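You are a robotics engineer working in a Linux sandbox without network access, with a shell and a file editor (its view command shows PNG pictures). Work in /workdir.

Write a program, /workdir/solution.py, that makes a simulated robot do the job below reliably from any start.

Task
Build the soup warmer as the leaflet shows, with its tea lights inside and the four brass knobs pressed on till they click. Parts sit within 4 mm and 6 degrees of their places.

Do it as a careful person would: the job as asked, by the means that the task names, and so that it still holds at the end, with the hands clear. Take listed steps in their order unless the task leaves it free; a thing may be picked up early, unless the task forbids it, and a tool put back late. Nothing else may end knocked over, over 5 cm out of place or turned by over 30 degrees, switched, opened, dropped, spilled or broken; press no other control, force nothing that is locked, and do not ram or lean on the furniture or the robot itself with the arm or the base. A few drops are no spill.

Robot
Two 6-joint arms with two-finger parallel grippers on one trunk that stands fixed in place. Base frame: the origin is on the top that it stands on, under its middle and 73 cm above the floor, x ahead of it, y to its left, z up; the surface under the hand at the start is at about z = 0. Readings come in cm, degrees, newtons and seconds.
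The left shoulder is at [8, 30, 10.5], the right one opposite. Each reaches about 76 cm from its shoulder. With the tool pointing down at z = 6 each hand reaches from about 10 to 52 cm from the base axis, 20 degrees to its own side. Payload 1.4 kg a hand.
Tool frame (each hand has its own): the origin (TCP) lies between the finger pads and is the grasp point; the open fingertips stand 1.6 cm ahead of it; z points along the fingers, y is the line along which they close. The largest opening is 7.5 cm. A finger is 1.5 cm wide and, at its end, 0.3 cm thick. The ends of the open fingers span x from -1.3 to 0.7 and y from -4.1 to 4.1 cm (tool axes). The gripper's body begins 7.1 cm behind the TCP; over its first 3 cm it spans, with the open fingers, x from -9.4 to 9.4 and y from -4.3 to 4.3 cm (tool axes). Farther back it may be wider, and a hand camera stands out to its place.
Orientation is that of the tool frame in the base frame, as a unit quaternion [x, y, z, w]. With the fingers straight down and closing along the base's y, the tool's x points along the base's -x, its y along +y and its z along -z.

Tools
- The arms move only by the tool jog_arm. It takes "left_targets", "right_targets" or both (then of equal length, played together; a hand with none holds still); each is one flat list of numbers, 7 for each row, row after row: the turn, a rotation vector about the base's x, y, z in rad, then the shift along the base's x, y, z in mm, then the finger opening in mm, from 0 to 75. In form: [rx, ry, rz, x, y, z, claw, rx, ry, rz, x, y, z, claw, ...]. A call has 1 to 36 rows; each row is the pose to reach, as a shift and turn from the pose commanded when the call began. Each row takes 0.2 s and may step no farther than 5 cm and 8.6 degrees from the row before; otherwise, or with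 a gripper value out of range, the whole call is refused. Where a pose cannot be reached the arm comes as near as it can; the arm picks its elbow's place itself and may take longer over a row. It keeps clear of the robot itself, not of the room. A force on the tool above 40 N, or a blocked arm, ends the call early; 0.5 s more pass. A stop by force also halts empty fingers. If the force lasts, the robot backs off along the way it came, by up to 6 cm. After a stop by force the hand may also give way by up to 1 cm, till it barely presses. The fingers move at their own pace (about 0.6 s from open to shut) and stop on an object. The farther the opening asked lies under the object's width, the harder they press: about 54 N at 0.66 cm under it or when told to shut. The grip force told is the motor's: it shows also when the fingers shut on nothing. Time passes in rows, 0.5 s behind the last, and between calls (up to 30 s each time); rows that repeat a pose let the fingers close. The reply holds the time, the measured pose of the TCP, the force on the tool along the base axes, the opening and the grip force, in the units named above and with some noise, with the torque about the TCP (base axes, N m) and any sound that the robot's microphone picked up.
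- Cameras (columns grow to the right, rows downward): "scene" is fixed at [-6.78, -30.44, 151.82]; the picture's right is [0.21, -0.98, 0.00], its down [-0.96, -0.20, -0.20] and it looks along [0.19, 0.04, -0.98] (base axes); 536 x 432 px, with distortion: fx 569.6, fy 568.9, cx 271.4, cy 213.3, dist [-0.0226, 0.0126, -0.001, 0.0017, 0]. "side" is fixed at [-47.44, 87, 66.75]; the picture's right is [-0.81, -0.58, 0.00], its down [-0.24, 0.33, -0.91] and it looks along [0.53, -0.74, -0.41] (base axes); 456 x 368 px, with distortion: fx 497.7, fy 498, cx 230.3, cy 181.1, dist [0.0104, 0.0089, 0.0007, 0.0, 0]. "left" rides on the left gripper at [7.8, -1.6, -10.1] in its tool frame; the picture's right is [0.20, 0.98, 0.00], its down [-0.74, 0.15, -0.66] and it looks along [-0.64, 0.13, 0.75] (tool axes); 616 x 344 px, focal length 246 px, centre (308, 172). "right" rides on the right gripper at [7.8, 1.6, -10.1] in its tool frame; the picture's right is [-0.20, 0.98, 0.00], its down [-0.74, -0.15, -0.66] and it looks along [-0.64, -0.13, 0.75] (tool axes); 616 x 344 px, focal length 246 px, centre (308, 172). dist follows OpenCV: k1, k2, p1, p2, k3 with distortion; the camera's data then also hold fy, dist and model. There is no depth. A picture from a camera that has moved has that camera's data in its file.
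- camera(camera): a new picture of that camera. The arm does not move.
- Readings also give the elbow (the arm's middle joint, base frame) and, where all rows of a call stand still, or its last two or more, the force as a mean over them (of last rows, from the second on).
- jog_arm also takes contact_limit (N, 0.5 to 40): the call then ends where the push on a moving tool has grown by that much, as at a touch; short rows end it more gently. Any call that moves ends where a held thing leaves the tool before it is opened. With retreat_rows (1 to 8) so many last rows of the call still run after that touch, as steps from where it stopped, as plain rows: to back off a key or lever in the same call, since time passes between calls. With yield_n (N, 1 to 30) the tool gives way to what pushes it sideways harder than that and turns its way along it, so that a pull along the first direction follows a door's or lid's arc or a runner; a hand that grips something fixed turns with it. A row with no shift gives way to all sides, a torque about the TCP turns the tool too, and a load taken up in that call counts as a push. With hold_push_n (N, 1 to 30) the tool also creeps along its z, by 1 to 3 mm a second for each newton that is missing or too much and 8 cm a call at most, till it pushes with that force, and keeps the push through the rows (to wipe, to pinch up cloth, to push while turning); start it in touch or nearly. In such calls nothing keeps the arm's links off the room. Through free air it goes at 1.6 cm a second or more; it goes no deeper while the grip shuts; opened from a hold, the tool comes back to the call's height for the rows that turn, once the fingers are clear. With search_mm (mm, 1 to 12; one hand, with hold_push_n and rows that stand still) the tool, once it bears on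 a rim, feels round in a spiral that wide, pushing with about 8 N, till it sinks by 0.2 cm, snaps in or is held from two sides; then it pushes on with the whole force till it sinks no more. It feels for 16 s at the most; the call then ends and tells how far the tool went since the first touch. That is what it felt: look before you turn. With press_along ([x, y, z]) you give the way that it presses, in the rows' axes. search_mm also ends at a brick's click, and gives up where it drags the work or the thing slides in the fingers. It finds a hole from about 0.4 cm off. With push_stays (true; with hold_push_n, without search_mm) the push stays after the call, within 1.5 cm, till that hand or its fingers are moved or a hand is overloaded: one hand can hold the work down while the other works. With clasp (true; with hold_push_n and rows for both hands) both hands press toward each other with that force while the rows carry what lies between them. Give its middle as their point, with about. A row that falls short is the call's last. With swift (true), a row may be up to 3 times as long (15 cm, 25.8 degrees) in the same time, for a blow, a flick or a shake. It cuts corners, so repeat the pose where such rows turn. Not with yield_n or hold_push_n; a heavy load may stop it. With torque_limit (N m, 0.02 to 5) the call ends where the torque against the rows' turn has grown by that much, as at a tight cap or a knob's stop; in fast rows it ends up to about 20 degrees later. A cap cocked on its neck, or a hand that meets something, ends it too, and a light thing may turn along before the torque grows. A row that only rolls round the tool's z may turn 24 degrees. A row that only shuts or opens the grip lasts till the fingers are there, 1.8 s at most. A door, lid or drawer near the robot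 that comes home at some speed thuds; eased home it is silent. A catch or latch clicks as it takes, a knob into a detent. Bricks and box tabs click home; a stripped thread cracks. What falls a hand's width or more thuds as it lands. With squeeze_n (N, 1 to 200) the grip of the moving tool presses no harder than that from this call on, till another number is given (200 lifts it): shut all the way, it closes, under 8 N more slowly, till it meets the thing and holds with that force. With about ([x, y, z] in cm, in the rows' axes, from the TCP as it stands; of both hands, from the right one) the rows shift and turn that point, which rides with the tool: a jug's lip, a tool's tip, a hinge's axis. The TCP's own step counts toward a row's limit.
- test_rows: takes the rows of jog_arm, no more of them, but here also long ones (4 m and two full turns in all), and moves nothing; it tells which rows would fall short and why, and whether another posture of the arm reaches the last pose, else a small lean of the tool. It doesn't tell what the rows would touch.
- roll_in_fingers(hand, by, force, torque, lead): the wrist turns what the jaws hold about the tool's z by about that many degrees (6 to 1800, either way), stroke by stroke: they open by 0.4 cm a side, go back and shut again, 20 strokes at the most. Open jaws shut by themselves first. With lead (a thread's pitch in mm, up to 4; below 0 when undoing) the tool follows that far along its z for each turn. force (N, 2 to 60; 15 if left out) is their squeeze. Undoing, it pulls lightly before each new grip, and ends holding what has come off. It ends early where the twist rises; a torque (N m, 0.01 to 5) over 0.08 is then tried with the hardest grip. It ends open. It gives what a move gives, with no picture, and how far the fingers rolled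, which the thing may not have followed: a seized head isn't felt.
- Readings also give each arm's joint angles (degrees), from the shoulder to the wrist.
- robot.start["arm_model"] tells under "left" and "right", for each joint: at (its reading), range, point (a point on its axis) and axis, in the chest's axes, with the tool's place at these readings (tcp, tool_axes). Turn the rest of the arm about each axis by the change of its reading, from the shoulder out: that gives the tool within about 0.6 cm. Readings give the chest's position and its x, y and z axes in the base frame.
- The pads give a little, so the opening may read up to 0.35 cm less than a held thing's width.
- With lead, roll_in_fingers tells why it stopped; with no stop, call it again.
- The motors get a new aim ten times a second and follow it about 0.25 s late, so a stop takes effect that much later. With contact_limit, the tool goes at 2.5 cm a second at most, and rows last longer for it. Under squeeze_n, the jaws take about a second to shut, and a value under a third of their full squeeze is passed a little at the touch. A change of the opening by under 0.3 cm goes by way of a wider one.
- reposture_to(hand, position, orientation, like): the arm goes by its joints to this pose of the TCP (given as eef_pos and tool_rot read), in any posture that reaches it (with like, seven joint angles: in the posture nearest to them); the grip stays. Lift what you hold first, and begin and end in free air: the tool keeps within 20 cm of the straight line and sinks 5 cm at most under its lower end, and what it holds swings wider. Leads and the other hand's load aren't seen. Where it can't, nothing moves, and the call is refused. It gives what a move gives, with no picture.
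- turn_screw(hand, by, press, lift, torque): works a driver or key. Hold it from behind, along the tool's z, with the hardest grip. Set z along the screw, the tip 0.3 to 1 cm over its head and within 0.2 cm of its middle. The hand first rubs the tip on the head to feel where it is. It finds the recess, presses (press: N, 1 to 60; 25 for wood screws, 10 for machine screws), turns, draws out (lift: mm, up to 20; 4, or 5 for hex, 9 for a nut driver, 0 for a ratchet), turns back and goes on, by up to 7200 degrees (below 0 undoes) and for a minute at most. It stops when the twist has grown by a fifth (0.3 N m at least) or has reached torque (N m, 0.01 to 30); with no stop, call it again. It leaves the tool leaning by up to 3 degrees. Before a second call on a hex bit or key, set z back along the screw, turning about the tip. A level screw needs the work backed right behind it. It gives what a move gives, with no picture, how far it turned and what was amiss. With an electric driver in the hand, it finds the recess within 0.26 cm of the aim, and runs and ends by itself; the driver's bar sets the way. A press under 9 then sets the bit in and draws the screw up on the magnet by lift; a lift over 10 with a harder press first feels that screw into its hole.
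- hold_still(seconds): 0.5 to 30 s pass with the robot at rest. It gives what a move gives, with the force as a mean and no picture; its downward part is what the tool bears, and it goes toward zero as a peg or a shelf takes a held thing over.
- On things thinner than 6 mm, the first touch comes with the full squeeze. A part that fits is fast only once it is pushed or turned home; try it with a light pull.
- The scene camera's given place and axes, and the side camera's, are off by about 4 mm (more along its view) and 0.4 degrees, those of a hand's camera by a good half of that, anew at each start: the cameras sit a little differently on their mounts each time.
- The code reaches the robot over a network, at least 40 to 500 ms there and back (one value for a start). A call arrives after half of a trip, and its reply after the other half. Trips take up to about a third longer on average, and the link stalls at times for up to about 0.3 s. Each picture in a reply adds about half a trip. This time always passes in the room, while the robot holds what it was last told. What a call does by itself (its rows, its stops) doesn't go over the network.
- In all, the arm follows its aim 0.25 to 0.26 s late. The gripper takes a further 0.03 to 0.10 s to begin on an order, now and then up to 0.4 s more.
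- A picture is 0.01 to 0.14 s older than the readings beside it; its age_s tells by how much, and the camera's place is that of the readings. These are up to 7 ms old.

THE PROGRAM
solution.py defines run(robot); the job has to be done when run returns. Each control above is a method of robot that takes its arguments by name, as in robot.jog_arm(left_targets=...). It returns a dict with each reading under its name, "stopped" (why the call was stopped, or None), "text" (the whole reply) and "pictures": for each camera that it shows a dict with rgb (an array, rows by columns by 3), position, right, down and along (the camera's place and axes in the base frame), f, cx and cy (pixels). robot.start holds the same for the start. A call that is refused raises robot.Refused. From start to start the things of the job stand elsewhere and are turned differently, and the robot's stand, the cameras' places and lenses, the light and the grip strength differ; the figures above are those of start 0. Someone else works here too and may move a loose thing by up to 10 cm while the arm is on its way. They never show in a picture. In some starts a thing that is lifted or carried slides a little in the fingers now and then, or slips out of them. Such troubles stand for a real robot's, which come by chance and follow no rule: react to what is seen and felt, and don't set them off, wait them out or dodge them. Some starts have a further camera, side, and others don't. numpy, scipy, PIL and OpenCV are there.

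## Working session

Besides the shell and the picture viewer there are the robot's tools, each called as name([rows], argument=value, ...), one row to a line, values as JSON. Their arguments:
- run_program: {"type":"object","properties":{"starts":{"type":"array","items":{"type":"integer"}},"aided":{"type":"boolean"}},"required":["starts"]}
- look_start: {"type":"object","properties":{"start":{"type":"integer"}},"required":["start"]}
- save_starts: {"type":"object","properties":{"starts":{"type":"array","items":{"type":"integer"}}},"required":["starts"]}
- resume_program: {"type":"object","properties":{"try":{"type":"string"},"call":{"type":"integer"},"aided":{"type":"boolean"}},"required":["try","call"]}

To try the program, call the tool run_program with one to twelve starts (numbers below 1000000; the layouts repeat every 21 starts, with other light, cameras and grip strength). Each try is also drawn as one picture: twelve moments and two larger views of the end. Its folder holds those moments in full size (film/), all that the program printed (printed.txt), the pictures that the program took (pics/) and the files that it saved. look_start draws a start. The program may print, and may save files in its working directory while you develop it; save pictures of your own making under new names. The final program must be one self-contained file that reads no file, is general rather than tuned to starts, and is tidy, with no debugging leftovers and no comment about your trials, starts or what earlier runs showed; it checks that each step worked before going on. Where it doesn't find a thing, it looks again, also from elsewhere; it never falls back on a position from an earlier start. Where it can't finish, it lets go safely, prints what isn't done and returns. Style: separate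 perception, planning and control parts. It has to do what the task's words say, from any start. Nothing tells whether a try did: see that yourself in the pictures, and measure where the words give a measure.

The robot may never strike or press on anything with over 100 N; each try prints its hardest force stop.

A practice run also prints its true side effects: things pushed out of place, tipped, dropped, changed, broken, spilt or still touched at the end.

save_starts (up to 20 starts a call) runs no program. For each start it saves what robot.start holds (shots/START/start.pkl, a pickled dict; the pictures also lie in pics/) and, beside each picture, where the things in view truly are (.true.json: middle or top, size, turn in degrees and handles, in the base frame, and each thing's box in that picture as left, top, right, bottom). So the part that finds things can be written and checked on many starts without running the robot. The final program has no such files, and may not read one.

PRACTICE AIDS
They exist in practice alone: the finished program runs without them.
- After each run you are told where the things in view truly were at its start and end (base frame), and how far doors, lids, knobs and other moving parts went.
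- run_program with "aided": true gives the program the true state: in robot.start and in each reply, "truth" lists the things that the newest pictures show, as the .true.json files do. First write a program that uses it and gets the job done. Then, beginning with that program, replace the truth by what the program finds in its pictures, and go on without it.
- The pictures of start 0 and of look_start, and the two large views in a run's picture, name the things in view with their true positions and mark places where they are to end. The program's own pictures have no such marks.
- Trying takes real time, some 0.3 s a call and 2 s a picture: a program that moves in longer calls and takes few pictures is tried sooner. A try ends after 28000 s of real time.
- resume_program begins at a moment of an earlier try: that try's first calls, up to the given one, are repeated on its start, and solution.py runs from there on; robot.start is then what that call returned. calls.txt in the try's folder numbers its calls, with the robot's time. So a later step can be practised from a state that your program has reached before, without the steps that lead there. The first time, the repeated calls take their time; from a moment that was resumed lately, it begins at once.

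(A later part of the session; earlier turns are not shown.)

run_program(starts=[54,44,61,53,63,64,66,68,69,71,80,81], aided=true)

```text
start 54: the program ran to its end; ended at 1113 s after 797 calls; force stops 1, the hardest at 40 N; side effects: none; picture: runs/028_start54/film.png
truly, at the start (base frame, cm): warmer base middle [35.1, 17.7, 4.8], turned -93.0 degrees; candle cup middle [29.2, 71.6, 0.9], turned 152.0 degrees; tea light middle [25.1, 40.2, 1.8], turned -64.0 degrees; candle cup middle [13.6, 52.7, 0.9], turned 43.0 degrees; tea light middle [11.9, 43.9, 0.9], turned -104.0 degrees; candle cup middle [17.0, 28.8, 0.9], turned -106.0 degrees; tea light middle [12.2, 14.3, 0.9], turned 134.0 degrees; long flower tile middle [43.9, -10.4, 3.7], turned -89.0 degrees; long flower tile middle [38.5, -10.5, 3.7], turned -89.0 degrees; short flower tile middle [32.6, -3.8, 3.7], turned -89.0 degrees; short flower tile middle [32.8, -17.4, 3.7], turned -89.0 degrees; warmer grate middle [39.0, 50.5, 2.4], turned -90.0 degrees; brass corner knob middle [8.8, -7.0, 0.9], turned 47.0 degrees; brass corner knob middle [13.5, 2.8, 0.9], turned -44.0 degrees; brass corner knob middle [28.5, -14.8, 1.8], turned 29.0 degrees; brass corner knob middle [14.3, -6.8, 0.9], turned 78.0 degrees
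truly, at the end (base frame, cm): warmer base middle [35.1, 17.7, 4.8], turned -93.0 degrees; candle cup middle [35.4, 23.5, 2.7], turned 103.0 degrees; tea light middle [35.2, 17.6, 3.1], turned -112.0 degrees; candle cup middle [34.8, 11.6, 2.7], turned -66.0 degrees; tea light middle [35.0, 11.7, 3.1], turned 117.0 degrees; candle cup middle [35.1, 17.6, 2.7], turned 161.0 degrees; tea light middle [35.4, 23.5, 3.1], turned 146.0 degrees; long flower tile middle [29.6, 18.1, 4.6], turned -93.0 degrees; long flower tile middle [40.6, 17.3, 4.6], turned -93.0 degrees; short flower tile middle [35.7, 27.7, 4.6], turned -3.0 degrees; short flower tile middle [34.5, 7.6, 4.6], turned 177.0 degrees; warmer grate middle [35.2, 17.6, 8.1], turned -94.0 degrees; brass corner knob middle [29.0, 8.0, 9.4], turned 89.0 degrees; brass corner knob middle [30.2, 28.0, 9.4], turned 13.0 degrees; brass corner knob middle [40.0, 7.4, 9.4], turned 55.0 degrees; brass corner knob middle [41.2, 27.3, 9.4], turned 134.0 degrees
seated 15 calls 797 time 1113.2 cpu 191 |

start 44: the program ran to its end; ended at 1015 s after 770 calls; force stops 0; side effects: none; picture: runs/028_start44/film.png
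truly, at the start (base frame, cm): warmer base middle [32.3, 2.2, 4.8], turned -87.0 degrees; candle cup middle [21.7, 40.4, 1.8], turned 83.0 degrees; tea light middle [25.4, 33.1, 1.8], turned 68.0 degrees; candle cup middle [36.2, 51.4, 0.9], turned -147.0 degrees; tea light middle [9.4, 13.3, 0.9], turned -9.0 degrees; candle cup middle [19.1, 22.5, 1.8], turned -32.0 degrees; tea light middle [16.5, -8.6, 0.9], turned -57.0 degrees; long flower tile middle [44.2, -30.5, 3.7], turned -90.0 degrees; long flower tile middle [38.8, -30.5, 3.7], turned -90.0 degrees; short flower tile middle [33.0, -23.7, 3.7], turned -90.0 degrees; short flower tile middle [33.0, -37.3, 3.7], turned -90.0 degrees; warmer grate middle [39.0, 30.5, 2.4], turned -90.0 degrees; brass corner knob middle [42.1, -17.1, 1.8], turned 78.0 degrees; brass corner knob middle [19.4, 8.4, 0.9], turned -148.0 degrees; brass corner knob middle [15.9, -1.3, 0.9], turned -15.0 degrees; brass corner knob middle [20.1, -45.7, 1.3], turned -170.0 degrees
truly, at the end (base frame, cm): warmer base middle [32.3, 2.2, 4.8], turned -87.0 degrees; candle cup middle [32.1, 8.2, 2.7], turned -5.0 degrees; tea light middle [32.1, 8.1, 3.1], turned 10.0 degrees; candle cup middle [32.3, 2.1, 2.7], turned 126.0 degrees; tea light middle [32.5, 2.1, 3.1], turned 8.0 degrees; candle cup middle [32.7, -3.9, 2.7], turned -88.0 degrees; tea light middle [32.8, -3.9, 3.1], turned -70.0 degrees; long flower tile middle [26.9, 2.0, 4.6], turned 93.0 degrees; long flower tile middle [37.8, 2.5, 4.6], turned 93.0 degrees; short flower tile middle [32.8, -7.8, 4.6], turned -177.0 degrees; short flower tile middle [31.9, 12.2, 4.6], turned 3.0 degrees; warmer grate middle [32.4, 2.3, 8.1], turned -87.0 degrees; brass corner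 knob middle [27.3, -8.1, 9.4], turned 110.0 degrees; brass corner knob middle [26.4, 11.9, 9.4], turned -116.0 degrees; brass corner knob middle [37.4, 12.4, 9.4], turned 17.0 degrees; brass corner knob middle [38.3, -7.6, 9.4], turned -61.0 degrees
seated 15 calls 770 time 1015.3 cpu 137 |

start 61: the program ran to its end; ended at 1456 s after 1146 calls; force stops 0; side effects: none; picture: runs/028_start61/film.png
truly, at the start (base frame, cm): warmer base middle [35.7, 1.3, 4.8], turned 74.0 degrees; candle cup middle [34.0, 49.7, 0.9], turned 39.0 degrees; tea light middle [13.1, 46.3, 0.9], turned -155.0 degrees; candle cup middle [17.9, -2.8, 0.9], turned -106.0 degrees; tea light middle [11.6, 13.6, 0.9], turned -163.0 degrees; candle cup middle [20.4, 5.7, 0.9], turned 50.0 degrees; tea light middle [21.5, 17.9, 1.8], turned -93.0 degrees; long flower tile middle [43.0, -29.9, 3.7], turned -92.0 degrees; long flower tile middle [37.6, -29.8, 3.7], turned -92.0 degrees; short flower tile middle [32.0, -22.8, 3.7], turned -92.0 degrees; short flower tile middle [31.6, -36.4, 3.7], turned -92.0 degrees; warmer grate middle [39.0, 30.5, 2.4], turned -90.0 degrees; brass corner knob middle [22.8, -32.4, 1.8], turned -56.0 degrees; brass corner knob middle [15.8, -8.9, 0.9], turned -44.0 degrees; brass corner knob middle [5.9, -45.4, 0.9], turned -89.0 degrees; brass corner knob middle [27.3, -36.0, 1.8], turned -128.0 degrees
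truly, at the end (base frame, cm): warmer base middle [35.7, 1.3, 4.8], turned 74.0 degrees; candle cup middle [35.7, 1.3, 2.7], turned -54.0 degrees; tea light middle [35.7, 1.4, 3.1], turned 80.0 degrees; candle cup middle [34.0, -4.6, 2.7], turned -123.0 degrees; tea light middle [34.0, -4.5, 3.1], turned -165.0 degrees; candle cup middle [37.5, 7.0, 2.7], turned 48.0 degrees; tea light middle [37.6, 7.0, 3.1], turned -110.0 degrees; long flower tile middle [30.5, 2.9, 4.6], turned -106.0 degrees; long flower tile middle [41.0, -0.3, 4.6], turned -106.0 degrees; short flower tile middle [38.5, 10.9, 4.6], turned 164.0 degrees; short flower tile middle [32.9, -8.3, 4.6], turned -16.0 degrees; warmer grate middle [35.7, 1.3, 8.1], turned -107.0 degrees; brass corner knob middle [38.1, -9.9, 9.4], turned 17.0 degrees; brass corner knob middle [33.2, 12.4, 9.4], turned -16.0 degrees; brass corner knob middle [43.8, 9.3, 9.4], turned 134.0 degrees; brass corner knob middle [27.6, -6.8, 9.4], turned -54.0 degrees
seated 15 calls 1146 time 1456.3 cpu 180 | 241 a cup does not go into its seat | 714 a long tile does not go into its seat

start 53: the program ran to its end; ended at 1123 s after 848 calls; force stops 0; side effects: none; picture: runs/028_start53/film.png
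truly, at the start (base frame, cm): warmer base middle [30.0, -5.0, 4.8], turned -94.0 degrees; candle cup middle [2.9, 14.1, 0.9], turned 111.0 degrees; tea light middle [42.5, 6.6, 0.9], turned 161.0 degrees; candle cup middle [19.6, 44.8, 1.4], turned 20.0 degrees; tea light middle [20.0, 35.2, 1.8], turned -103.0 degrees; candle cup middle [9.1, -5.2, 0.9], turned 114.0 degrees; tea light middle [18.1, 20.0, 1.6], turned -174.0 degrees; long flower tile middle [44.2, -35.5, 3.7], turned -90.0 degrees; long flower tile middle [38.8, -35.5, 3.7], turned -90.0 degrees; short flower tile middle [33.0, -28.7, 3.7], turned -90.0 degrees; short flower tile middle [33.0, -42.3, 3.7], turned -90.0 degrees; warmer grate middle [38.5, 29.3, 2.4], turned -90.0 degrees; brass corner knob middle [16.8, -4.4, 0.9], turned -166.0 degrees; brass corner knob middle [41.3, -14.9, 0.9], turned 170.0 degrees; brass corner knob middle [14.0, -30.9, 0.9], turned -153.0 degrees; brass corner knob middle [25.2, -49.3, 1.8], turned 83.0 degrees
truly, at the end (base frame, cm): warmer base middle [30.0, -5.0, 4.8], turned -94.0 degrees; candle cup middle [30.1, -5.1, 2.7], turned -118.0 degrees; tea light middle [30.1, -5.0, 3.1], turned 142.0 degrees; candle cup middle [30.4, 0.9, 2.7], turned -119.0 degrees; tea light middle [30.4, 0.8, 3.1], turned 164.0 degrees; candle cup middle [29.7, -11.1, 2.7], turned 124.0 degrees; tea light middle [29.6, -11.0, 3.1], turned 109.0 degrees; long flower tile middle [24.5, -4.5, 4.6], turned 86.0 degrees; long flower tile middle [35.5, -5.3, 4.6], turned 86.0 degrees; short flower tile middle [29.4, -15.0, 4.6], turned 176.0 degrees; short flower tile middle [30.6, 5.0, 4.6], turned -4.0 degrees; warmer grate middle [30.0, -4.9, 8.1], turned -94.0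 degrees; brass corner knob middle [34.8, -15.3, 9.4], turned 129.0 degrees; brass corner knob middle [25.2, 5.3, 9.4], turned -165.0 degrees; brass corner knob middle [36.2, 4.6, 9.4], turned 156.0 degrees; brass corner knob middle [23.8, -14.6, 9.4], turned 169.0 degrees
seated 15 calls 848 time 1123.0 cpu 167 | 95 the left arm did not get to a place

start 63: the program ran to its end; ended at 1025 s after 807 calls; force stops 0; side effects: none; picture: runs/028_start63/film.png
truly, at the start (base frame, cm): warmer base middle [34.6, -21.0, 4.8], turned 117.0 degrees; candle cup middle [3.2, 11.3, 0.9], turned -143.0 degrees; tea light middle [28.0, 6.2, 1.8], turned -43.0 degrees; candle cup middle [12.4, -2.8, 0.9], turned 93.0 degrees; tea light middle [17.6, -26.6, 0.9], turned -106.0 degrees; candle cup middle [13.0, 4.9, 0.9], turned 152.0 degrees; tea light middle [25.6, 24.0, 1.8], turned 24.0 degrees; long flower tile middle [44.2, -50.5, 3.7], turned -90.0 degrees; long flower tile middle [38.8, -50.5, 3.7], turned -90.0 degrees; short flower tile middle [33.0, -43.7, 3.7], turned -90.0 degrees; short flower tile middle [33.0, -57.3, 3.7], turned -90.0 degrees; warmer grate middle [39.0, 10.5, 2.4], turned -90.0 degrees; brass corner knob middle [20.6, -69.2, 1.1], turned -4.0 degrees; brass corner knob middle [10.0, -41.6, 0.9], turned -99.0 degrees; brass corner knob middle [49.8, -46.5, 0.9], turned 95.0 degrees; brass corner knob middle [29.5, -62.7, 1.8], turned 15.0 degrees
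truly, at the end (base frame, cm): warmer base middle [34.7, -21.0, 4.8], turned 117.0 degrees; candle cup middle [34.8, -21.0, 2.7], turned -161.0 degrees; tea light middle [37.5, -26.5, 3.1], turned -105.0 degrees; candle cup middle [37.4, -26.5, 2.7], turned 31.0 degrees; tea light middle [32.0, -15.7, 3.1], turned -80.0 degrees; candle cup middle [32.0, -15.8, 2.7], turned 133.0 degrees; tea light middle [34.7, -21.1, 3.1], turned -113.0 degrees; long flower tile middle [39.7, -18.6, 4.6], turned -63.0 degrees; long flower tile middle [29.8, -23.5, 4.6], turned -63.0 degrees; short flower tile middle [39.2, -30.0, 4.6], turned 27.0 degrees; short flower tile middle [30.2, -12.1, 4.6], turned 27.0 degrees; warmer grate middle [34.7, -20.9, 8.1], turned -63.0 degrees; brass corner knob middle [35.1, -9.6, 9.4], turned -7.0 degrees; brass corner knob middle [44.1, -27.5, 9.4], turned -104.0 degrees; brass corner knob middle [25.2, -14.6, 9.4], turned 167.0 degrees; brass corner knob middle [34.2, -32.4, 9.4], turned 56.0 degrees
seated 15 calls 807 time 1025.2 cpu 136 |

start 64: the program ran to its end; ended at 1320 s after 1057 calls; force stops 1, the hardest at 40 N; side effects: none; picture: runs/028_start64/film.png
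truly, at the start (base frame, cm): warmer base middle [38.4, 20.1, 4.8], turned -90.0 degrees; candle cup middle [5.6, 59.8, 0.9], turned 49.0 degrees; tea light middle [12.4, 46.4, 0.9], turned 116.0 degrees; candle cup middle [14.5, 24.9, 0.9], turned -168.0 degrees; tea light middle [16.9, 67.9, 0.9], turned -2.0 degrees; candle cup middle [20.7, 49.3, 1.8], turned 124.0 degrees; tea light middle [18.7, 17.2, 0.9], turned 103.0 degrees; long flower tile middle [44.2, -10.5, 3.7], turned -90.0 degrees; long flower tile middle [38.8, -10.5, 3.7], turned -90.0 degrees; short flower tile middle [33.0, -3.7, 3.7], turned -90.0 degrees; short flower tile middle [33.0, -17.3, 3.7], turned -90.0 degrees; warmer grate middle [39.0, 50.5, 2.4], turned -90.0 degrees; brass corner knob middle [44.1, 6.5, 0.9], turned -151.0 degrees; brass corner knob middle [57.9, -10.9, 0.9], turned -133.0 degrees; brass corner knob middle [7.9, -0.2, 0.9], turned 60.0 degrees; brass corner knob middle [32.2, -25.5, 1.3], turned 128.0 degrees
truly, at the end (base frame, cm): warmer base middle [38.4, 20.1, 4.8], turned -90.0 degrees; candle cup middle [38.5, 26.2, 2.7], turned -10.0 degrees; tea light middle [38.5, 26.3, 3.1], turned -5.0 degrees; candle cup middle [38.4, 20.2, 2.7], turned 176.0 degrees; tea light middle [38.2, 13.9, 3.1], turned -109.0 degrees; candle cup middle [38.3, 14.0, 2.7], turned 34.0 degrees; tea light middle [38.5, 20.3, 3.1], turned 117.0 degrees; long flower tile middle [32.9, 20.1, 4.6], turned -90.0 degrees; long flower tile middle [43.9, 20.2, 4.6], turned -90.0 degrees; short flower tile middle [38.5, 30.1, 4.6], turned 0.0 degrees; short flower tile middle [38.4, 10.1, 4.6], turned 0.0 degrees; warmer grate middle [38.4, 20.2, 8.1], turned -90.0 degrees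; brass corner knob middle [43.9, 30.1, 9.4], turned -5.0 degrees; brass corner knob middle [43.9, 10.1, 9.4], turned -59.0 degrees; brass corner knob middle [32.9, 30.1, 9.4], turned 149.0 degrees; brass corner knob middle [32.9, 10.1, 9.4], turned -87.0 degrees
seated 15 calls 1057 time 1319.8 cpu 166 |

start 66: the program ran to its end; ended at 963 s after 815 calls; force stops 0; side effects: none; picture: runs/028_start66/film.png
truly, at the start (base frame, cm): warmer base middle [36.7, 21.1, 4.8], turned -74.0 degrees; candle cup middle [12.2, 42.0, 0.9], turned -82.0 degrees; tea light middle [27.0, 50.3, 1.8], turned 1.0 degrees; candle cup middle [20.7, 14.0, 0.9], turned -9.0 degrees; tea light middle [5.6, 48.2, 0.9], turned -160.0 degrees; candle cup middle [19.6, 69.2, 0.9], turned -49.0 degrees; tea light middle [30.4, 70.1, 0.9], turned 73.0 degrees; long flower tile middle [42.5, -9.3, 3.7], turned -91.0 degrees; long flower tile middle [37.1, -9.2, 3.7], turned -91.0 degrees; short flower tile middle [31.5, -2.2, 3.7], turned -91.0 degrees; short flower tile middle [31.1, -15.8, 3.7], turned -91.0 degrees; warmer grate middle [39.0, 50.5, 2.4], turned -90.0 degrees; brass corner knob middle [21.5, -29.8, 0.9], turned 32.0 degrees; brass corner knob middle [58.0, -2.9, 0.9], turned 29.0 degrees; brass corner knob middle [51.4, -10.6, 0.9], turned -86.0 degrees; brass corner knob middle [27.7, -1.9, 1.8], turned 89.0 degrees
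truly, at the end (base frame, cm): warmer base middle [36.7, 21.1, 4.8], turned -74.0 degrees; candle cup middle [35.1, 27.0, 2.7], turned -127.0 degrees; tea light middle [36.7, 21.3, 3.1], turned -59.0 degrees; candle cup middle [36.7, 21.2, 2.7], turned 22.0 degrees; tea light middle [35.1, 27.2, 3.1], turned 81.0 degrees; candle cup middle [38.2, 15.2, 2.7], turned -139.0 degrees; tea light middle [38.2, 15.4, 3.1], turned -15.0 degrees; long flower tile middle [42.0, 22.7, 4.6], turned -74.0 degrees; long flower tile middle [31.4, 19.7, 4.6], turned -75.0 degrees; short flower tile middle [34.1, 30.8, 4.6], turned 15.0 degrees; short flower tile middle [39.3, 11.5, 4.6], turned 15.0 degrees; warmer grate middle [36.7, 21.2, 8.1], turned -74.0 degrees; brass corner knob middle [39.3, 32.2, 9.4], turned 167.0 degrees; brass corner knob middle [44.7, 12.9, 9.4], turned 47.0 degrees; brass corner knob middle [34.1, 10.0, 9.4], turned -56.0 degrees; brass corner knob middle [28.7, 29.3, 9.4], turned 104.0 degrees
seated 15 calls 815 time 962.8 cpu 125 |

start 68: the program ran to its end; ended at 888 s after 694 calls; force stops 0; side effects: none; picture: runs/028_start68/film.png
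truly, at the start (base frame, cm): warmer base middle [32.6, -21.6, 4.8], turned 6.0 degrees; candle cup middle [25.9, 18.1, 1.8], turned 158.0 degrees; tea light middle [15.6, -6.6, 0.9], turned 92.0 degrees; candle cup middle [21.2, 3.1, 1.8], turned 25.0 degrees; tea light middle [15.6, -15.5, 0.9], turned 159.0 degrees; candle cup middle [9.6, 1.3, 0.9], turned 142.0 degrees; tea light middle [15.0, 16.5, 0.9], turned 45.0 degrees; long flower tile middle [42.8, -50.2, 3.7], turned -93.0 degrees; long flower tile middle [37.4, -49.9, 3.7], turned -93.0 degrees; short flower tile middle [32.0, -42.8, 3.7], turned -93.0 degrees; short flower tile middle [31.2, -56.4, 3.7], turned -93.0 degrees; warmer grate middle [39.0, 10.5, 2.4], turned -90.0 degrees; brass corner knob middle [24.0, -59.2, 1.8], turned -123.0 degrees; brass corner knob middle [31.5, -68.5, 0.9], turned 108.0 degrees; brass corner knob middle [16.8, -26.8, 0.9], turned 98.0 degrees; brass corner knob middle [12.0, -49.5, 0.9], turned -54.0 degrees
truly, at the end (base frame, cm): warmer base middle [32.6, -21.6, 4.8], turned 6.0 degrees; candle cup middle [38.6, -21.1, 2.7], turned 103.0 degrees; tea light middle [26.7, -22.1, 3.1], turned 41.0 degrees; candle cup middle [32.7, -21.7, 2.7], turned -14.0 degrees; tea light middle [32.7, -21.8, 3.1], turned 75.0 degrees; candle cup middle [26.7, -22.2, 2.7], turned 96.0 degrees; tea light middle [38.7, -21.1, 3.1], turned -24.0 degrees; long flower tile middle [32.1, -16.1, 4.6], turned 6.0 degrees; long flower tile middle [33.2, -27.1, 4.6], turned 6.0 degrees; short flower tile middle [42.6, -20.5, 4.6], turned 96.0 degrees; short flower tile middle [22.7, -22.5, 4.6], turned 96.0 degrees; warmer grate middle [32.7, -21.7, 8.1], turned 6.0 degrees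; brass corner knob middle [23.2, -28.1, 9.4], turned -57.0 degrees; brass corner knob middle [43.1, -26.1, 9.4], turned 175.0 degrees; brass corner knob middle [42.0, -15.2, 9.4], turned -61.0 degrees; brass corner knob middle [22.1, -17.2, 9.4], turned 58.0 degrees
seated 15 calls 694 time 887.6 cpu 116 |

start 69: the program ran to its end; ended at 951 s after 737 calls; force stops 0; side effects: none; picture: runs/028_start69/film.png
truly, at the start (base frame, cm): warmer base middle [24.7, -10.5, 4.8], turned -168.0 degrees; candle cup middle [19.7, 41.4, 0.9], turned 160.0 degrees; tea light middle [24.6, 5.3, 1.5], turned 142.0 degrees; candle cup middle [1.0, 12.5, 0.9], turned -68.0 degrees; tea light middle [18.7, 17.1, 1.8], turned -19.0 degrees; candle cup middle [38.1, 41.1, 0.9], turned -151.0 degrees; tea light middle [20.8, 23.2, 1.8], turned 92.0 degrees; long flower tile middle [44.2, -40.5, 3.7], turned -90.0 degrees; long flower tile middle [38.8, -40.5, 3.7], turned -90.0 degrees; short flower tile middle [33.0, -33.7, 3.7], turned -90.0 degrees; short flower tile middle [33.0, -47.3, 3.7], turned -90.0 degrees; warmer grate middle [38.2, 19.8, 2.4], turned -91.0 degrees; brass corner knob middle [20.7, -46.8, 1.8], turned 30.0 degrees; brass corner knob middle [29.1, -28.2, 1.8], turned -30.0 degrees; brass corner knob middle [15.7, -25.4, 0.9], turned -40.0 degrees; brass corner knob middle [19.9, -58.8, 0.9], turned -177.0 degrees
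truly, at the end (base frame, cm): warmer base middle [24.7, -10.5, 4.8], turned -168.0 degrees; candle cup middle [24.8, -10.4, 2.7], turned 35.0 degrees; tea light middle [30.5, -9.3, 3.1], turned 117.0 degrees; candle cup middle [30.6, -9.3, 2.7], turned -40.0 degrees; tea light middle [24.6, -10.4, 3.1], turned -73.0 degrees; candle cup middle [18.9, -11.8, 2.7], turned 133.0 degrees; tea light middle [18.8, -11.6, 3.1], turned 46.0 degrees; long flower tile middle [23.6, -5.1, 4.6], turned 12.0 degrees; long flower tile middle [25.9, -15.9, 4.6], turned 12.0 degrees; short flower tile middle [14.9, -12.6, 4.6], turned 102.0 degrees; short flower tile middle [34.5, -8.3, 4.6], turned 102.0 degrees; warmer grate middle [24.7, -10.5, 8.1], turned -168.0 degrees; brass corner knob middle [13.8, -7.3, 9.4], turned 163.0 degrees; brass corner knob middle [35.7, -13.8, 9.4], turned -3.0 degrees; brass corner knob middle [16.1, -18.0, 9.4], turned 121.0 degrees; brass corner knob middle [33.3, -3.0, 9.4], turned -74.0 degrees
seated 15 calls 737 time 951.3 cpu 117 |

start 71: the program ran to its end; ended at 1371 s after 976 calls; force stops 0; side effects: none; picture: runs/028_start71/film.png
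truly, at the start (base frame, cm): warmer base middle [34.3, -5.4, 4.8], turned -89.0 degrees; candle cup middle [19.7, 4.9, 0.9], turned -25.0 degrees; tea light middle [-0.3, 11.3, 0.9], turned 89.0 degrees; candle cup middle [19.6, 46.3, 0.9], turned 26.0 degrees; tea light middle [7.4, 10.3, 0.9], turned -64.0 degrees; candle cup middle [22.5, -11.2, 0.9], turned 74.0 degrees; tea light middle [39.1, 9.5, 0.9], turned -1.0 degrees; long flower tile middle [39.2, -35.5, 3.7], turned -90.0 degrees; long flower tile middle [33.8, -35.5, 3.7], turned -90.0 degrees; short flower tile middle [28.0, -28.7, 3.7], turned -90.0 degrees; short flower tile middle [28.0, -42.3, 3.7], turned -90.0 degrees; warmer grate middle [34.0, 25.5, 2.4], turned -90.0 degrees; brass corner knob middle [43.1, -34.4, 1.3], turned 131.0 degrees; brass corner knob middle [14.2, -24.6, 1.8], turned -140.0 degrees; brass corner knob middle [20.0, -52.9, 0.9], turned -24.0 degrees; brass corner knob middle [8.8, -43.3, 1.1], turned -93.0 degrees
truly, at the end (base frame, cm): warmer base middle [34.3, -5.4, 4.8], turned -89.0 degrees; candle cup middle [34.2, -5.3, 2.7], turned -55.0 degrees; tea light middle [34.5, -11.3, 3.1], turned 123.0 degrees; candle cup middle [34.2, 0.7, 2.7], turned -77.0 degrees; tea light middle [34.3, 0.7, 3.1], turned -47.0 degrees; candle cup middle [34.4, -11.4, 2.7], turned 91.0 degrees; tea light middle [34.2, -5.3, 3.1], turned 31.0 degrees; long flower tile middle [28.8, -5.5, 4.6], turned 92.0 degrees; long flower tile middle [39.8, -5.2, 4.6], turned 92.0 degrees; short flower tile middle [34.5, -15.3, 4.6], turned -179.0 degrees; short flower tile middle [34.1, 4.6, 4.6], turned 2.0 degrees; warmer grate middle [34.4, -5.4, 8.1], turned -88.0 degrees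; brass corner knob middle [40.0, -15.3, 9.4], turned -90.0 degrees; brass corner knob middle [39.6, 4.7, 9.4], turned -122.0 degrees; brass corner knob middle [28.6, 4.5, 9.4], turned 68.0 degrees; brass corner knob middle [29.0, -15.5, 9.4], turned 120.0 degrees
seated 15 calls 976 time 1370.8 cpu 246 |

start 80: the program ran to its end; ended at 1328 s after 852 calls; force stops 2, the hardest at 40 N; side effects: none; picture: runs/028_start80/film.png
truly, at the start (base frame, cm): warmer base middle [36.4, -8.7, 4.8], turned -101.0 degrees; candle cup middle [25.8, 41.8, 0.9], turned -50.0 degrees; tea light middle [14.1, 22.2, 0.9], turned 72.0 degrees; candle cup middle [22.1, 10.1, 1.8], turned -169.0 degrees; tea light middle [37.5, 41.1, 0.9], turned -89.0 degrees; candle cup middle [12.1, -2.6, 0.9], turned 18.0 degrees; tea light middle [13.4, 7.4, 0.9], turned -51.0 degrees; long flower tile middle [44.2, -40.5, 3.7], turned -90.0 degrees; long flower tile middle [38.8, -40.5, 3.7], turned -90.0 degrees; short flower tile middle [33.0, -33.7, 3.7], turned -90.0 degrees; short flower tile middle [33.0, -47.3, 3.7], turned -90.0 degrees; warmer grate middle [39.0, 20.5, 2.4], turned -90.0 degrees; brass corner knob middle [59.9, -40.2, 0.9], turned -87.0 degrees; brass corner knob middle [29.2, -38.0, 1.8], turned 110.0 degrees; brass corner knob middle [13.6, -43.0, 0.9], turned -10.0 degrees; brass corner knob middle [38.5, -22.6, 0.9], turned 120.0 degrees
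truly, at the end (base frame, cm): warmer base middle [36.4, -8.7, 4.8], turned -101.0 degrees; candle cup middle [37.5, -2.8, 2.7], turned -137.0 degrees; tea light middle [36.3, -8.8, 3.1], turned 1.0 degrees; candle cup middle [36.2, -8.7, 2.7], turned 179.0 degrees; tea light middle [37.4, -2.9, 3.1], turned -142.0 degrees; candle cup middle [35.1, -14.6, 2.7], turned -23.0 degrees; tea light middle [35.0, -14.6, 3.1], turned -92.0 degrees; long flower tile middle [30.9, -7.5, 4.6], turned 79.0 degrees; long flower tile middle [41.8, -9.6, 4.6], turned 79.0 degrees; short flower tile middle [34.4, -18.4, 4.6], turned -11.0 degrees; short flower tile middle [38.3, 1.2, 4.6], turned -11.0 degrees; warmer grate middle [36.3, -8.6, 8.1], turned -101.0 degrees; brass corner knob middle [32.9, 2.2, 9.4], turned -25.0 degrees; brass corner knob middle [29.0, -17.4, 9.4], turned 159.0 degrees; brass corner knob middle [39.8, -19.5, 9.4], turned 114.0 degrees; brass corner knob middle [43.7, 0.1, 9.4], turned -117.0 degrees
seated 15 calls 852 time 1327.4 cpu 137 |

start 81: the program ran to its end; ended at 1473 s after 1012 calls; force stops 0; side effects: none; picture: runs/028_start81/film.png
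truly, at the start (base frame, cm): warmer base middle [30.0, 13.7, 4.8], turned 174.0 degrees; candle cup middle [39.9, 31.4, 0.9], turned 16.0 degrees; tea light middle [23.4, 54.6, 1.8], turned -116.0 degrees; candle cup middle [5.5, 52.6, 0.9], turned 84.0 degrees; tea light middle [20.8, 44.2, 1.8], turned -176.0 degrees; candle cup middle [15.3, 33.1, 0.9], turned 154.0 degrees; tea light middle [14.5, 44.9, 0.9], turned 46.0 degrees; long flower tile middle [44.2, -10.5, 3.7], turned -90.0 degrees; long flower tile middle [38.8, -10.5, 3.7], turned -90.0 degrees; short flower tile middle [33.0, -3.7, 3.7], turned -90.0 degrees; short flower tile middle [33.0, -17.3, 3.7], turned -90.0 degrees; warmer grate middle [39.0, 50.5, 2.4], turned -90.0 degrees; brass corner knob middle [8.9, 3.1, 0.9], turned -68.0 degrees; brass corner knob middle [20.6, 26.5, 0.9], turned 126.0 degrees; brass corner knob middle [20.5, -21.9, 1.8], turned 60.0 degrees; brass corner knob middle [26.5, -7.2, 1.8], turned 102.0 degrees
truly, at the end (base frame, cm): warmer base middle [30.0, 13.7, 4.8], turned 174.0 degrees; candle cup middle [23.9, 14.4, 2.7], turned -5.0 degrees; tea light middle [30.2, 13.8, 3.1], turned 149.0 degrees; candle cup middle [30.1, 13.8, 2.7], turned -42.0 degrees; tea light middle [24.1, 14.3, 3.1], turned 104.0 degrees; candle cup middle [35.9, 13.0, 2.7], turned 144.0 degrees; tea light middle [35.9, 13.1, 3.1], turned -71.0 degrees; long flower tile middle [29.5, 8.2, 4.6], turned 174.0 degrees; long flower tile middle [30.5, 19.2, 4.6], turned -6.0 degrees; short flower tile middle [40.0, 12.7, 4.6], turned -96.0 degrees; short flower tile middle [20.1, 14.8, 4.6], turned -96.0 degrees; warmer grate middle [30.1, 13.7, 8.1], turned 174.0 degrees;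 brass corner knob middle [19.5, 9.3, 9.4], turned -44.0 degrees; brass corner knob middle [20.6, 20.2, 9.4], turned 76.0 degrees; brass corner knob middle [39.3, 7.2, 9.4], turned 153.0 degrees; brass corner knob middle [40.5, 18.2, 9.4], turned 134.0 degrees
seated 15 calls 1012 time 1473.0 cpu 150 | 911 a knob does not go into its seat
```

```bash
cd /workdir; ls runs/028_start54 | head -20; grep -n "STOP" runs/028_start{54,64,80}/trace.txt | cut -c1-260; cat tr.sh; cat t_miss.py | head -30
```

```text
calls.txt
film
film.png
log.pkl
pics
printed.txt
solution.py
trace.txt
runs/028_start54/trace.txt:166:[85 146s]    | {} ['stopped in row 4 (left hand): the held thing left the tool; the commanded pose is now the measured one'] STOP stopped in row 4 (left hand): the held thing left the tool; the commanded pose is now the measured 
runs/028_start54/trace.txt:921:[792 1104s]    | {} ['stopped in row 1 (left hand): the force on the tool passed its limit at 40 N (the readings are from after the stop); the commanded pose is now the measured one'] STOP stopped in row 1 (left hand): the force 
runs/028_start64/trace.txt:1000:[1052 1311s]    | {} ['stopped in row 1 (left hand): the force on the tool passed its limit at 40 N (the readings are from after the stop); the commanded pose is now the measured one'] STOP stopped in row 1 (left hand): the forc
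runs/028_start80/trace.txt:809:[734 1109s]    | {} ['stopped in row 1 (right hand): the force on the tool passed its limit at 40 N (the readings are from after the stop); the commanded pose is now the measured one'] STOP stopped in row 1 (right hand): the forc
runs/028_start80/trace.txt:887:[847 1317s]    | {} ['stopped in row 1 (right hand): the force on the tool passed its limit at 40 N (the readings are from after the stop); the commanded pose is now the measured one'] STOP stopped in row 1 (right hand): the forc
#!/bin/bash
# tr.sh run [from to width] : trace without fits and plain replies
grep -v -E '^\[[0-9]+ [0-9]+s\]    (f[0-9]+ |\. over|\| \{\} \[.stops so far[^]]*N.\] |\| \{.squeeze_n)' runs/$1/trace.txt | awk -v a=${2:-0} -v b=${3:-99999} '{n=substr($1,2)+0; if (n>=a && n<=b) { if ($0 ~ /out of reach, appr/) {if (!o) {sub(/.*row [0-9]+: /,"     REACH " n " "); sub(/\).*/,""); print}; o=1} else {o=0; print}}}' | sed -E 's/ [0-9]+s\]/]/; s/tea light/tl/g; s/ +/ /g; s/\[ /[/g' | cut -c1-${4:-150}
import sys,glob,re,collections
R=collections.defaultdict(list)
for d in sorted(sum((glob.glob(f'runs/{p}*') for p in sys.argv[1:]),[])):
    kind=None;n=0;prev=None
    for l in open(d+'/trace.txt'):
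        m=re.search(r'\] pick \w+ ([a-z ]+)\[',l)
        if m: kind=m[1]
        if re.search(r'\] seat \d',l): n=0; prev=None
        m=re.search(r'\. in \[(.*?)\] (\S+) (\S+) \[(.*?)\]',l)
        if m:
            if m[4]!=prev: n+=1
            prev=m[4]
        if re.search(r'-> .*(SEATED|NOT)$',l): R[kind].append(str(n)+('' if 'SEATED' in l else '!'))
for k,v in R.items(): print(k,sorted(collections.Counter(v).items()))
```

```bash
cd /workdir; python3 t_miss.py 028; python3 t_miss.py 027 026; ./tr.sh 028_start80 722 738 220; ./tr.sh 028_start54 70 100 200
```

```text
cup [('1', 36), ('9!', 1)]
tea light [('1', 36)]
long tile [('1', 21), ('2', 2), ('3', 1), ('9!', 1)]
short tile [('1', 23), ('2', 1)]
grate [('1', 9), ('3', 1), ('4', 1), ('5', 1)]
knob [('0', 2), ('1', 28), ('2', 12), ('3', 2), ('4', 4), ('7!', 1)]
cup [('1', 69), ('2', 2), ('9!', 1)]
tea light [('1', 64), ('2', 3), ('6', 1), ('9!', 1)]
long tile [('0!', 5), ('1', 39), ('1!', 1), ('2', 4), ('4', 1)]
short tile [('0!', 3), ('1', 40), ('2', 1), ('5', 2), ('8!', 1), ('9!', 1)]
grate [('1', 18), ('2', 2), ('3', 1)]
knob [('0', 2), ('1', 52), ('1!', 1), ('2', 25), ('3', 3), ('5', 1)]
[728] . in [-2.1 -0.4 6.3 -0.1 -0.3 -0.1] 0.45 0.63 [-0.26 -0.05]
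[731] . in [-0.6 0.1 1.3 0.1 -0.2 0. ] -0.15 0.13 [-0.26 -0.05]
[732] | {'hold_push_n': 20, 'press_along': [0, 0, -1]} ['heard: snap'] [-3.3, -2.3, 16.0] 2.04 50.0
[733] | {'hold_push_n': 2, 'press_along': [0, 0, -1]} [] [-5.5, -6.3, 7.8] 2.04 50.0
[734] | {} ['stopped in row 1 (right hand): the force on the tool passed its limit at 40 N (the readings are from after the stop); the commanded pose is now the measured one'] STOP stopped in row 1 (right hand): the forc
[735] confirm knob 3 right
[736] -> truth [32.9, 2.2, 9.4] y-25.0 T0 SEATED
[736] examine knob[37.8 -23. 0.8]T0 right
[70] seat 1
[83] . in [2. -0.3 0.2 0.2 -0.3 -0.1] -0.15 0.02 [0. 0.]
[85] | {} ['stopped in row 4 (left hand): the held thing left the tool; the commanded pose is now the measured one'] STOP stopped in row 4 (left hand): the held thing left the tool; the commanded pose
[86] confirm cup 1 left
[87] -> truth [34.8, 11.6, 2.7] y-66.0 T0 SEATED
[87] examine cup[29.7 72.7 0.8]T0 left
[95] -> truth [29.2, 71.6, 0.9] y152.0 T0 cup[29.1 71.9 0.9]T0l+0.04
[95] pick left cup[29.1 71.9 0.9]T0l c2.2 ->2 [35.5 24. 2.6]T0 pitch15
```

```bash
cd /workdir; ./tr.sh 028_start61 80 275 130 | head -70; ./tr.sh 028_start61 520 760 130 | head -80
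```

```text
[95] . in [0.2 -0.9 0.3 0.1 -0. -0.2] -0.15 0.03 [0. 0.]
[97] confirm cup 1 right
[98] -> truth [33.9, -4.6, 2.7] y-123.0 T0 SEATED
[98] examine cup[20.7 5.5 0.8]T0 right
[104] -> truth [20.4, 5.7, 0.9] y50.0 T0 cup[20.4 5.6 0.9]T0r-0.14 cup[34.2 49.3 0.8]T0
[104] pick right cup[20.4 5.6 0.9]T0r c2.0 ->0 [35.5 1. 2.6]T0 pitch10
[118] seat 0
[130] . wriggle 0.57
[132] . in [-0.8 -1. 4. 0.1 -0.4 -0.1] -0.15 0.4 [0. 0.]
[147] . wriggle 0.56
[149] . in [2.1 1. 4.3 0.3 -0.8 0.1] -0.15 0.43 [0.2 0.01]
[166] . wriggle 0.55
[168] . in [-1.3 0.6 4.2 0.3 -1.2 0.2] -0.15 0.42 [-0.17 0.04]
[178] . wriggle 0.56
[180] . in [2.1 -2.1 3.5 0.3 -1. -0.1] -0.15 0.35 [0.1 -0.13]
[188] . wriggle 0.56
[190] . in [6. 0.7 4.3 0.2 -1.5 -0.1] -0.15 0.43 [0.31 0. ]
[203] . wriggle 0.48
[205] . in [-2. 2.2 4. 0.2 -1.3 0.1] -0.15 0.4 [-0.38 0.09]
[214] . wriggle 0.53
[216] . in [0.6 2.1 3.9 0.2 -0.8 0.1] -0.15 0.39 [-0.05 0.13]
[226] . wriggle 0.59
[228] . in [6.9 -1.3 4.5 0.4 -1.2 0.1] -0.15 0.45 [0.39 -0.16]
[237] . wriggle 0.5
[239] . in [-1.2 -0.4 3.7 0.1 -1.2 -0. ] -0.15 0.37 [-0.38 -0.14]
[241] TROUBLE a cup does not go into its seat
[241] -> truth [35.6, 1.1, 5.2] y18.0 T3 NOT
[241] recover
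[242] set_down
[250] examine cup[18. 3. 1.]T0r right
[256] -> truth [18.0, 3.0, 0.9] y50.0 T0 cup[18. 2.9 0.9]T0r-0.12 cup[34.2 49.3 0.8]T0
[256] examine cup[18. 2.9 0.9]T0r left
[266] -> truth [18.0, 3.0, 0.9] y50.0 T0 cup[18. 2.7 0.9]T0rl-0.12-0.04 cup[34.2 49.3 0.8]T0
[266] pick left cup[18. 2.7 0.9]T0rl c2.0 ->2 [37.3 6.7 2.6]T0 pitch5
[523] . wriggle 0.73
[525] . in [-1.2 0.7 78.3 -1.9 -0.6 -0.3] 7.0 7.94 [0. 0.]
[536] . wriggle 0.73
[538] . in [-3.5 0.3 78.7 -0.9 -0.9 -0.1] 7.0 8.02 [-0.26 0. ]
[558] . wriggle 0.36
[560] . in [0.3 -2.9 66.6 -3.3 0.6 0.1] 7.0 6.77 [0.04 -0.01]
[573] . wriggle 0.63
[575] . in [0.3 -5.8 59.8 -1.2 -0.9 0. ] 5.3 6.13 [0.04 -0.01]
[589] . wriggle 0.66
[591] . in [2.1 2.6 78.1 -0.2 -1.1 -0.3] 7.0 7.99 [0.17 0.22]
[603] . wriggle 0.53
[605] . in [0.4 1.8 78.5 -0.1 -1.3 0.3] 7.0 8.06 [-0.02 0.1 ]
[628] . wriggle 0.68
[630] . in [-5.3 1.6 77.7 -0.3 -1. -0.1] 7.0 7.93 [-0.59 0.12]
[641] . in [6.2 -0.6 69. 0. -0.6 -0. ] 7.0 7.0 [0.37 -0.18]
[659] . wriggle 0.73
[661] . in [5.5 -4.7 60. -1.2 -1.4 -0. ] 5.3 6.24 [0.37 -0.18]
[685] . in [6.6 1.5 70.1 -0.5 0. 0. ] 7.0 7.01 [0.35 0.22]
[694] . wriggle 0.53
[696] . in [6.1 0.2 47.7 -0.2 0.3 -0.3] 5.3 4.82 [0.35 0.22]
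[698] . in [7.1 0. 37.9 -0.2 -0.9 0.2] 3.8 3.94 [0.35 0.22]
[712] . in [6. 5.4 67.8 0.5 -0.3 0.3] 7.0 6.83 [0.34 0.22]
[714] TROUBLE a long tile does not go into its seat
[714] -> truth [40.1, -0.2, 13.6] y-107.0 T7 NOT
[714] recover
[715] set_down
[725] examine long tile[37.2 -30.1 3.7]T0r right
[731] -> truth [37.6, -30.7, 3.7] y-92.0 T0 long tile[37.2 -30.9 3.7]T0r+0.09
[731] pick right long tile[37.2 -30.9 3.7]T0r c2.7 ->0 [41.1 -0.6 4.6]T0 pitch20
[742] seat 0
[755] . wriggle 0.41
[757] . in [-0.5 0.4 65.3 0.1 1.3 -0.3] 7.0 6.75 [0. 0.]
```

```bash
cd /workdir; awk '{n=substr($1,2)+0; if (n>=495 && n<=526) print}' runs/028_start61/trace.txt | cut -c1-170 | sed -E 's/ +/ /g' | head -50; cat t_true.py | head -20
```

```text
[496 649s] f485 BOARD sup 0.86 n72 d2.9 at [33.47 30.22 -0.01] T0 moved [ 0.7 0.4 -0.1 -0. 0. -0.2]
[496 649s] f486 BOARD sup 0.85 n140 d1.4 at [ 31.51 -29.92 -0.01] T0 moved [ 0.6 -1.8 -0.1 -0. -0. 0.2]
[496 649s] f487 LONG_TILE sup 0.68 n712 d1.2 at [ 37.22 -30.08 3.7 ] T0 moved [-0.7 0.7 0. -0. 0. -0.3]
[496 649s] f488 LONG_TILE sup 0.68 n713 d1.5 at [ 37.21 -30.09 3.81] T0 moved [-0.1 -0.1 1.1 -0.1 0.2 -0.1]
[496 649s] -> truth [37.6, -29.8, 3.7] y-92.0 T0 long tile[ 37.2 -30.1 3.7]T0r+0.12
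[496 649s] pick right long tile[ 37.2 -30.1 3.7]T0r c2.4 ->0 [40.8 -0.5 4.6]T0 pitch10
[500 654s] f489 LONG_TILE sup 0.57 n207 d1.0 at [ 37.24 -30. 3.81] T0 moved [ 0.4 0.9 -0. -0.1 -0.4 0.3]
[505 659s] | {'squeeze_n': 200} [] [0.6, -0.2, 0.4] 0.41 59.3
[507 660s] f490 LONG_TILE sup 0.61 n126 d1.1 at [ 37.08 -30. 7.18] T1 moved [-0.1 -0.9 0.1 0.1 0.4 0.1]
[507 660s] f491 LONG_TILE sup 0.60 n125 d1.6 at [ 37.07 -30.02 7.25] T1 moved [-0.2 -1.1 0.8 0.2 0.3 0.1]
[507 660s] f492 LONG_TILE sup 0.45 n115 d2.2 at [ 37.04 -29.89 7.63] T3 moved [-0.6 -0.5 -0.5 -4.8 0.6 0.5]
[507 660s] f493 LONG_TILE sup 0.60 n125 d1.6 at [ 37.08 -30.01 7.21] T1 moved [-0.1 0.4 5.5 8. 0. 0. ]
[507 660s] seat 0
[511 666s] f494 LONG_TILE sup 0.39 n127 d1.3 at [40.36 -0.47 13.52] T6 moved [ 0.4 0.1 -0.2 0.1 -0.1 -0.3]
[511 666s] f495 LONG_TILE sup 0.45 n108 d2.6 at [40.55 0.31 13.69] T6 moved [ 2.2 7.9 1.4 1.6 -0.5 0.1]
[511 666s] f496 LONG_TILE sup 0.44 n108 d2.7 at [40.53 0.3 13.8 ] T6 moved [ 2.4 7. -2.5 -5.3 1.6 -0.6]
[511 666s] f497 LONG_TILE sup 0.47 n108 d2.4 at [40.56 0.31 13.65] T6 moved [ 2.2 9.4 5.9 9. -2.7 1. ]
[511 666s] f498 LONG_TILE sup 0.37 n106 d3.7 at [40.35 0.18 14.54] T10 moved [ 2.1 5.5 -8.4 -9.5 3.2 -0.6]
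[511 666s] f499 LONG_TILE sup 0.41 n105 d2.6 at [40.46 0.24 14.11] T7 moved [ 2.4 6.1 -7. -4.6 1.4 -0.5]
[511 666s] f500 LONG_TILE sup 0.45 n106 d2.6 at [40.5 0.27 13.87] T6 moved [ 2.5 7.3 -3.8 1.9 -0.8 0.1]
[511 666s] f501 LONG_TILE sup 0.35 n103 d3.1 at [40.21 -0.67 13.96] T12 moved [-0.5 -0.5 2.7 -1.8 1.5 -1.9]
[511 666s] f502 LONG_TILE sup 0.31 n103 d2.9 at [40.22 -0.94 13.42] T16 moved [-0.3 -0.7 2.4 3.3 -0.5 -1.4]
[511 666s] f503 LONG_TILE sup 0.29 n118 d3.2 at [40.31 -0.44 13.78] T17 moved [ 0.2 -0.3 -2.1 -2.6 -0.7 0.3]
[511 666s] f504 LONG_TILE sup 0.52 n100 d2.8 at [40.74 0.42 12.84] T9 moved [ 3.8 8.3 -5.8 -4.7 -0.4 -0.6]
[511 666s] f505 LONG_TILE sup 0.47 n109 d2.5 at [40.58 0.34 13.57] T6 moved [ 1.8 8.4 7.2 1.4 -0.3 0.2]
[511 666s] f506 LONG_TILE sup 0.47 n109 d2.4 at [40.61 0.35 13.49] T6 moved [ 1.9 10.2 11.9 9.3 -2.7 1. ]
[511 666s] f507 LONG_TILE sup 0.40 n98 d3.5 at [40.67 -0.21 12.38] T11 moved [ 2.7 7.1 5.9 8.4 -3.4 -0. ]
[511 666s] f508 LONG_TILE sup 0.27 n144 d3.6 at [40.3 -0.85 13.18] T19 moved [-0.7 -4.1 -1.1 -1. -1.6 0.6]
[511 666s] f509 LONG_TILE sup 0.52 n97 d2.9 at [40.96 0.5 11.93] T11 moved [ 5.2 9.4 -7.9 -3.1 -2.1 -0.6]
[511 666s] f510 LONG_TILE sup 0.55 n101 d2.6 at [40.85 0.49 12.49] T8 moved [ 3.7 10.2 3.3 3. -2.5 0.4]
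[511 666s] f511 LONG_TILE sup 0.48 n109 d2.3 at [40.66 0.39 13.26] T6 moved [ 1.7 10.9 16.5 8.5 -2.4 1. ]
[511 666s] f512 LONG_TILE sup 0.45 n109 d2.4 at [40.7 0.4 13.02] T6 moved [ 2.2 13.4 19.3 15.1 -4.6 1.6]
[511 666s] f513 LONG_TILE sup 0.20 n117 d3.2 at [40.56 -0.11 13.47] T29 moved [ 1.2 3.5 8.7 9.3 -4.3 0.8]
[511 666s] f514 LONG_TILE sup 0.56 n97 d2.8 at [41.06 0.6 11.6 ] T11 moved [ 5.5 10.6 -4.3 -3.3 -2. -0.5]
[511 666s] f515 LONG_TILE sup 0.55 n98 d2.7 at [41.1 0.62 11.44] T11 moved [ 5.5 11.6 -0.2 4.9 -4.4 0.7]
[511 666s] f516 LONG_TILE sup 0.56 n98 d2.7 at [41.15 0.63 11.31] T10 moved [ 5.8 13.5 4. 13. -6.8 1.7]
[511 666s] f517 LONG_TILE sup 0.39 n111 d2.5 at [40.75 0.41 12.75] T7 moved [ 2. 13.8 23.5 13.5 -4.1 1.4]
[511 666s] f518 BASE sup 0.73 n244 d0.5 at [35.66 1.1 -0.17] T0 moved [ 1. 0.1 -1.7 -0.2 0.2 0.1]
[511 666s] f519 BASE sup 0.62 n228 d0.7 at [35.74 0.77 0.16] T1 moved [ 1.8 -3.1 1.6 -0.7 0.1 0.4]
[514 668s] f520 LONG_TILE sup 0.39 n127 d1.4 at [40.82 -0.24 12.62] T5 moved [-0. -0. -0.6 -0.1 0.1 0.1]
[514 668s] f521 LONG_TILE sup 0.50 n109 d2.5 at [41.03 0.54 12.72] T5 moved [ 2. 7.8 0.4 0.8 -0.1 0.3]
[514 668s] f522 LONG_TILE sup 0.47 n109 d2.6 at [41.01 0.54 12.8 ] T5 moved [ 2.1 6.9 -3.9 -6.4 2. -0.4]
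[514 668s] f523 LONG_TILE sup 0.49 n109 d2.4 at [41.05 0.55 12.66] T5 moved [ 2.2 9.3 4.7 8.1 -2.3 0.9]
[514 668s] f524 LONG_TILE sup 0.42 n106 d2.8 at [40.96 0.5 13.12] T6 moved [ 2.7 6.3 -14. -14.1 4.2 -1. ]
[514 668s] f525 LONG_TILE sup 0.47 n107 d2.7 at [40.97 0.51 12.94] T5 moved [ 2.3 6.4 -10.1 -7.1 2. -0.5]
[514 668s] f526 LONG_TILE sup 0.47 n108 d2.7 at [40.99 0.51 12.87] T5 moved [ 2.3 7.2 -5.1 1.1 -0.3 0.2]
[514 668s] f527 LONG_TILE sup 0.34 n104 d2.9 at [40.6 -0.74 13.03] T13 moved [-1.7 -3.5 2.1 -3.3 2.2 -1.8]
[514 668s] f528 LONG_TILE sup 0.33 n105 d2.9 at [40.62 -0.92 12.6 ] T17 moved [-1.2 -2.8 3. 1.4 0.5 -1.8]
[514 668s] f529 LONG_TILE sup 0.19 n119 d2.3 at [40.85 -0.3 12.84] T19 moved [ 0.5 -1.4 -2.9 -0.5 -0.9 -0.2]
[514 668s] f530 LONG_TILE sup 0.61 n66 d3.1 at [41.29 0.59 11.35] T9 moved [ 4.3 7.6 -12.1 -3.9 -1.7 -0.7]
import pickle,sys
L=pickle.load(open(f'/workdir/runs/{sys.argv[1]}/log.pkl','rb')); last={}
# prints when things truly moved: t_true.py run name-part a b
for n in range(int(sys.argv[3]),min(int(sys.argv[4]),len(L['calls']))+1):
    if L['calls'][n-1][0]=='camera':
        T=[(t['centre'],t['yaw'],t['tilt']) for t in L['calls'][n-1][2].get('truth',[]) if sys.argv[2] in t['name']]
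        new=[t for t in T if str(t) not in last]
        if new: print(n,new)
        last.update({str(t):1 for t in T})
```

```bash
cd /workdir; OMP_NUM_THREADS=1 timeout 100 python3 show.py 028_start61 490,494,495,520,521,530 r=0 s=1.4 c=2 2>&1 | tail -3; python3 t_true.py 028_start61 "long flower" 496 530
```

```text
    f,S,V,H=parts(run,L,int(a)); F=f['F'][0]
                        ~~~^^^
ValueError: invalid literal for int() with base 10: '490,494,495,520,521,530'
496 [([30.5, 2.9, 4.6], -106.0, 0), ([37.6, -29.8, 3.7], -92.0, 0)]
507 [([37.5, -29.8, 7.0], -92.0, 1)]
511 [([40.4, -0.1, 13.5], -106.0, 6)]
514 [([40.8, 0.2, 12.7], -106.0, 5)]
519 [([40.7, -0.8, 13.2], -106.0, 6)]
521 [([40.6, -0.9, 12.8], -106.0, 6)]
525 [([40.7, -1.0, 12.3], -107.0, 2)]
529 [([40.5, -0.8, 13.1], -106.0, 7)]
```

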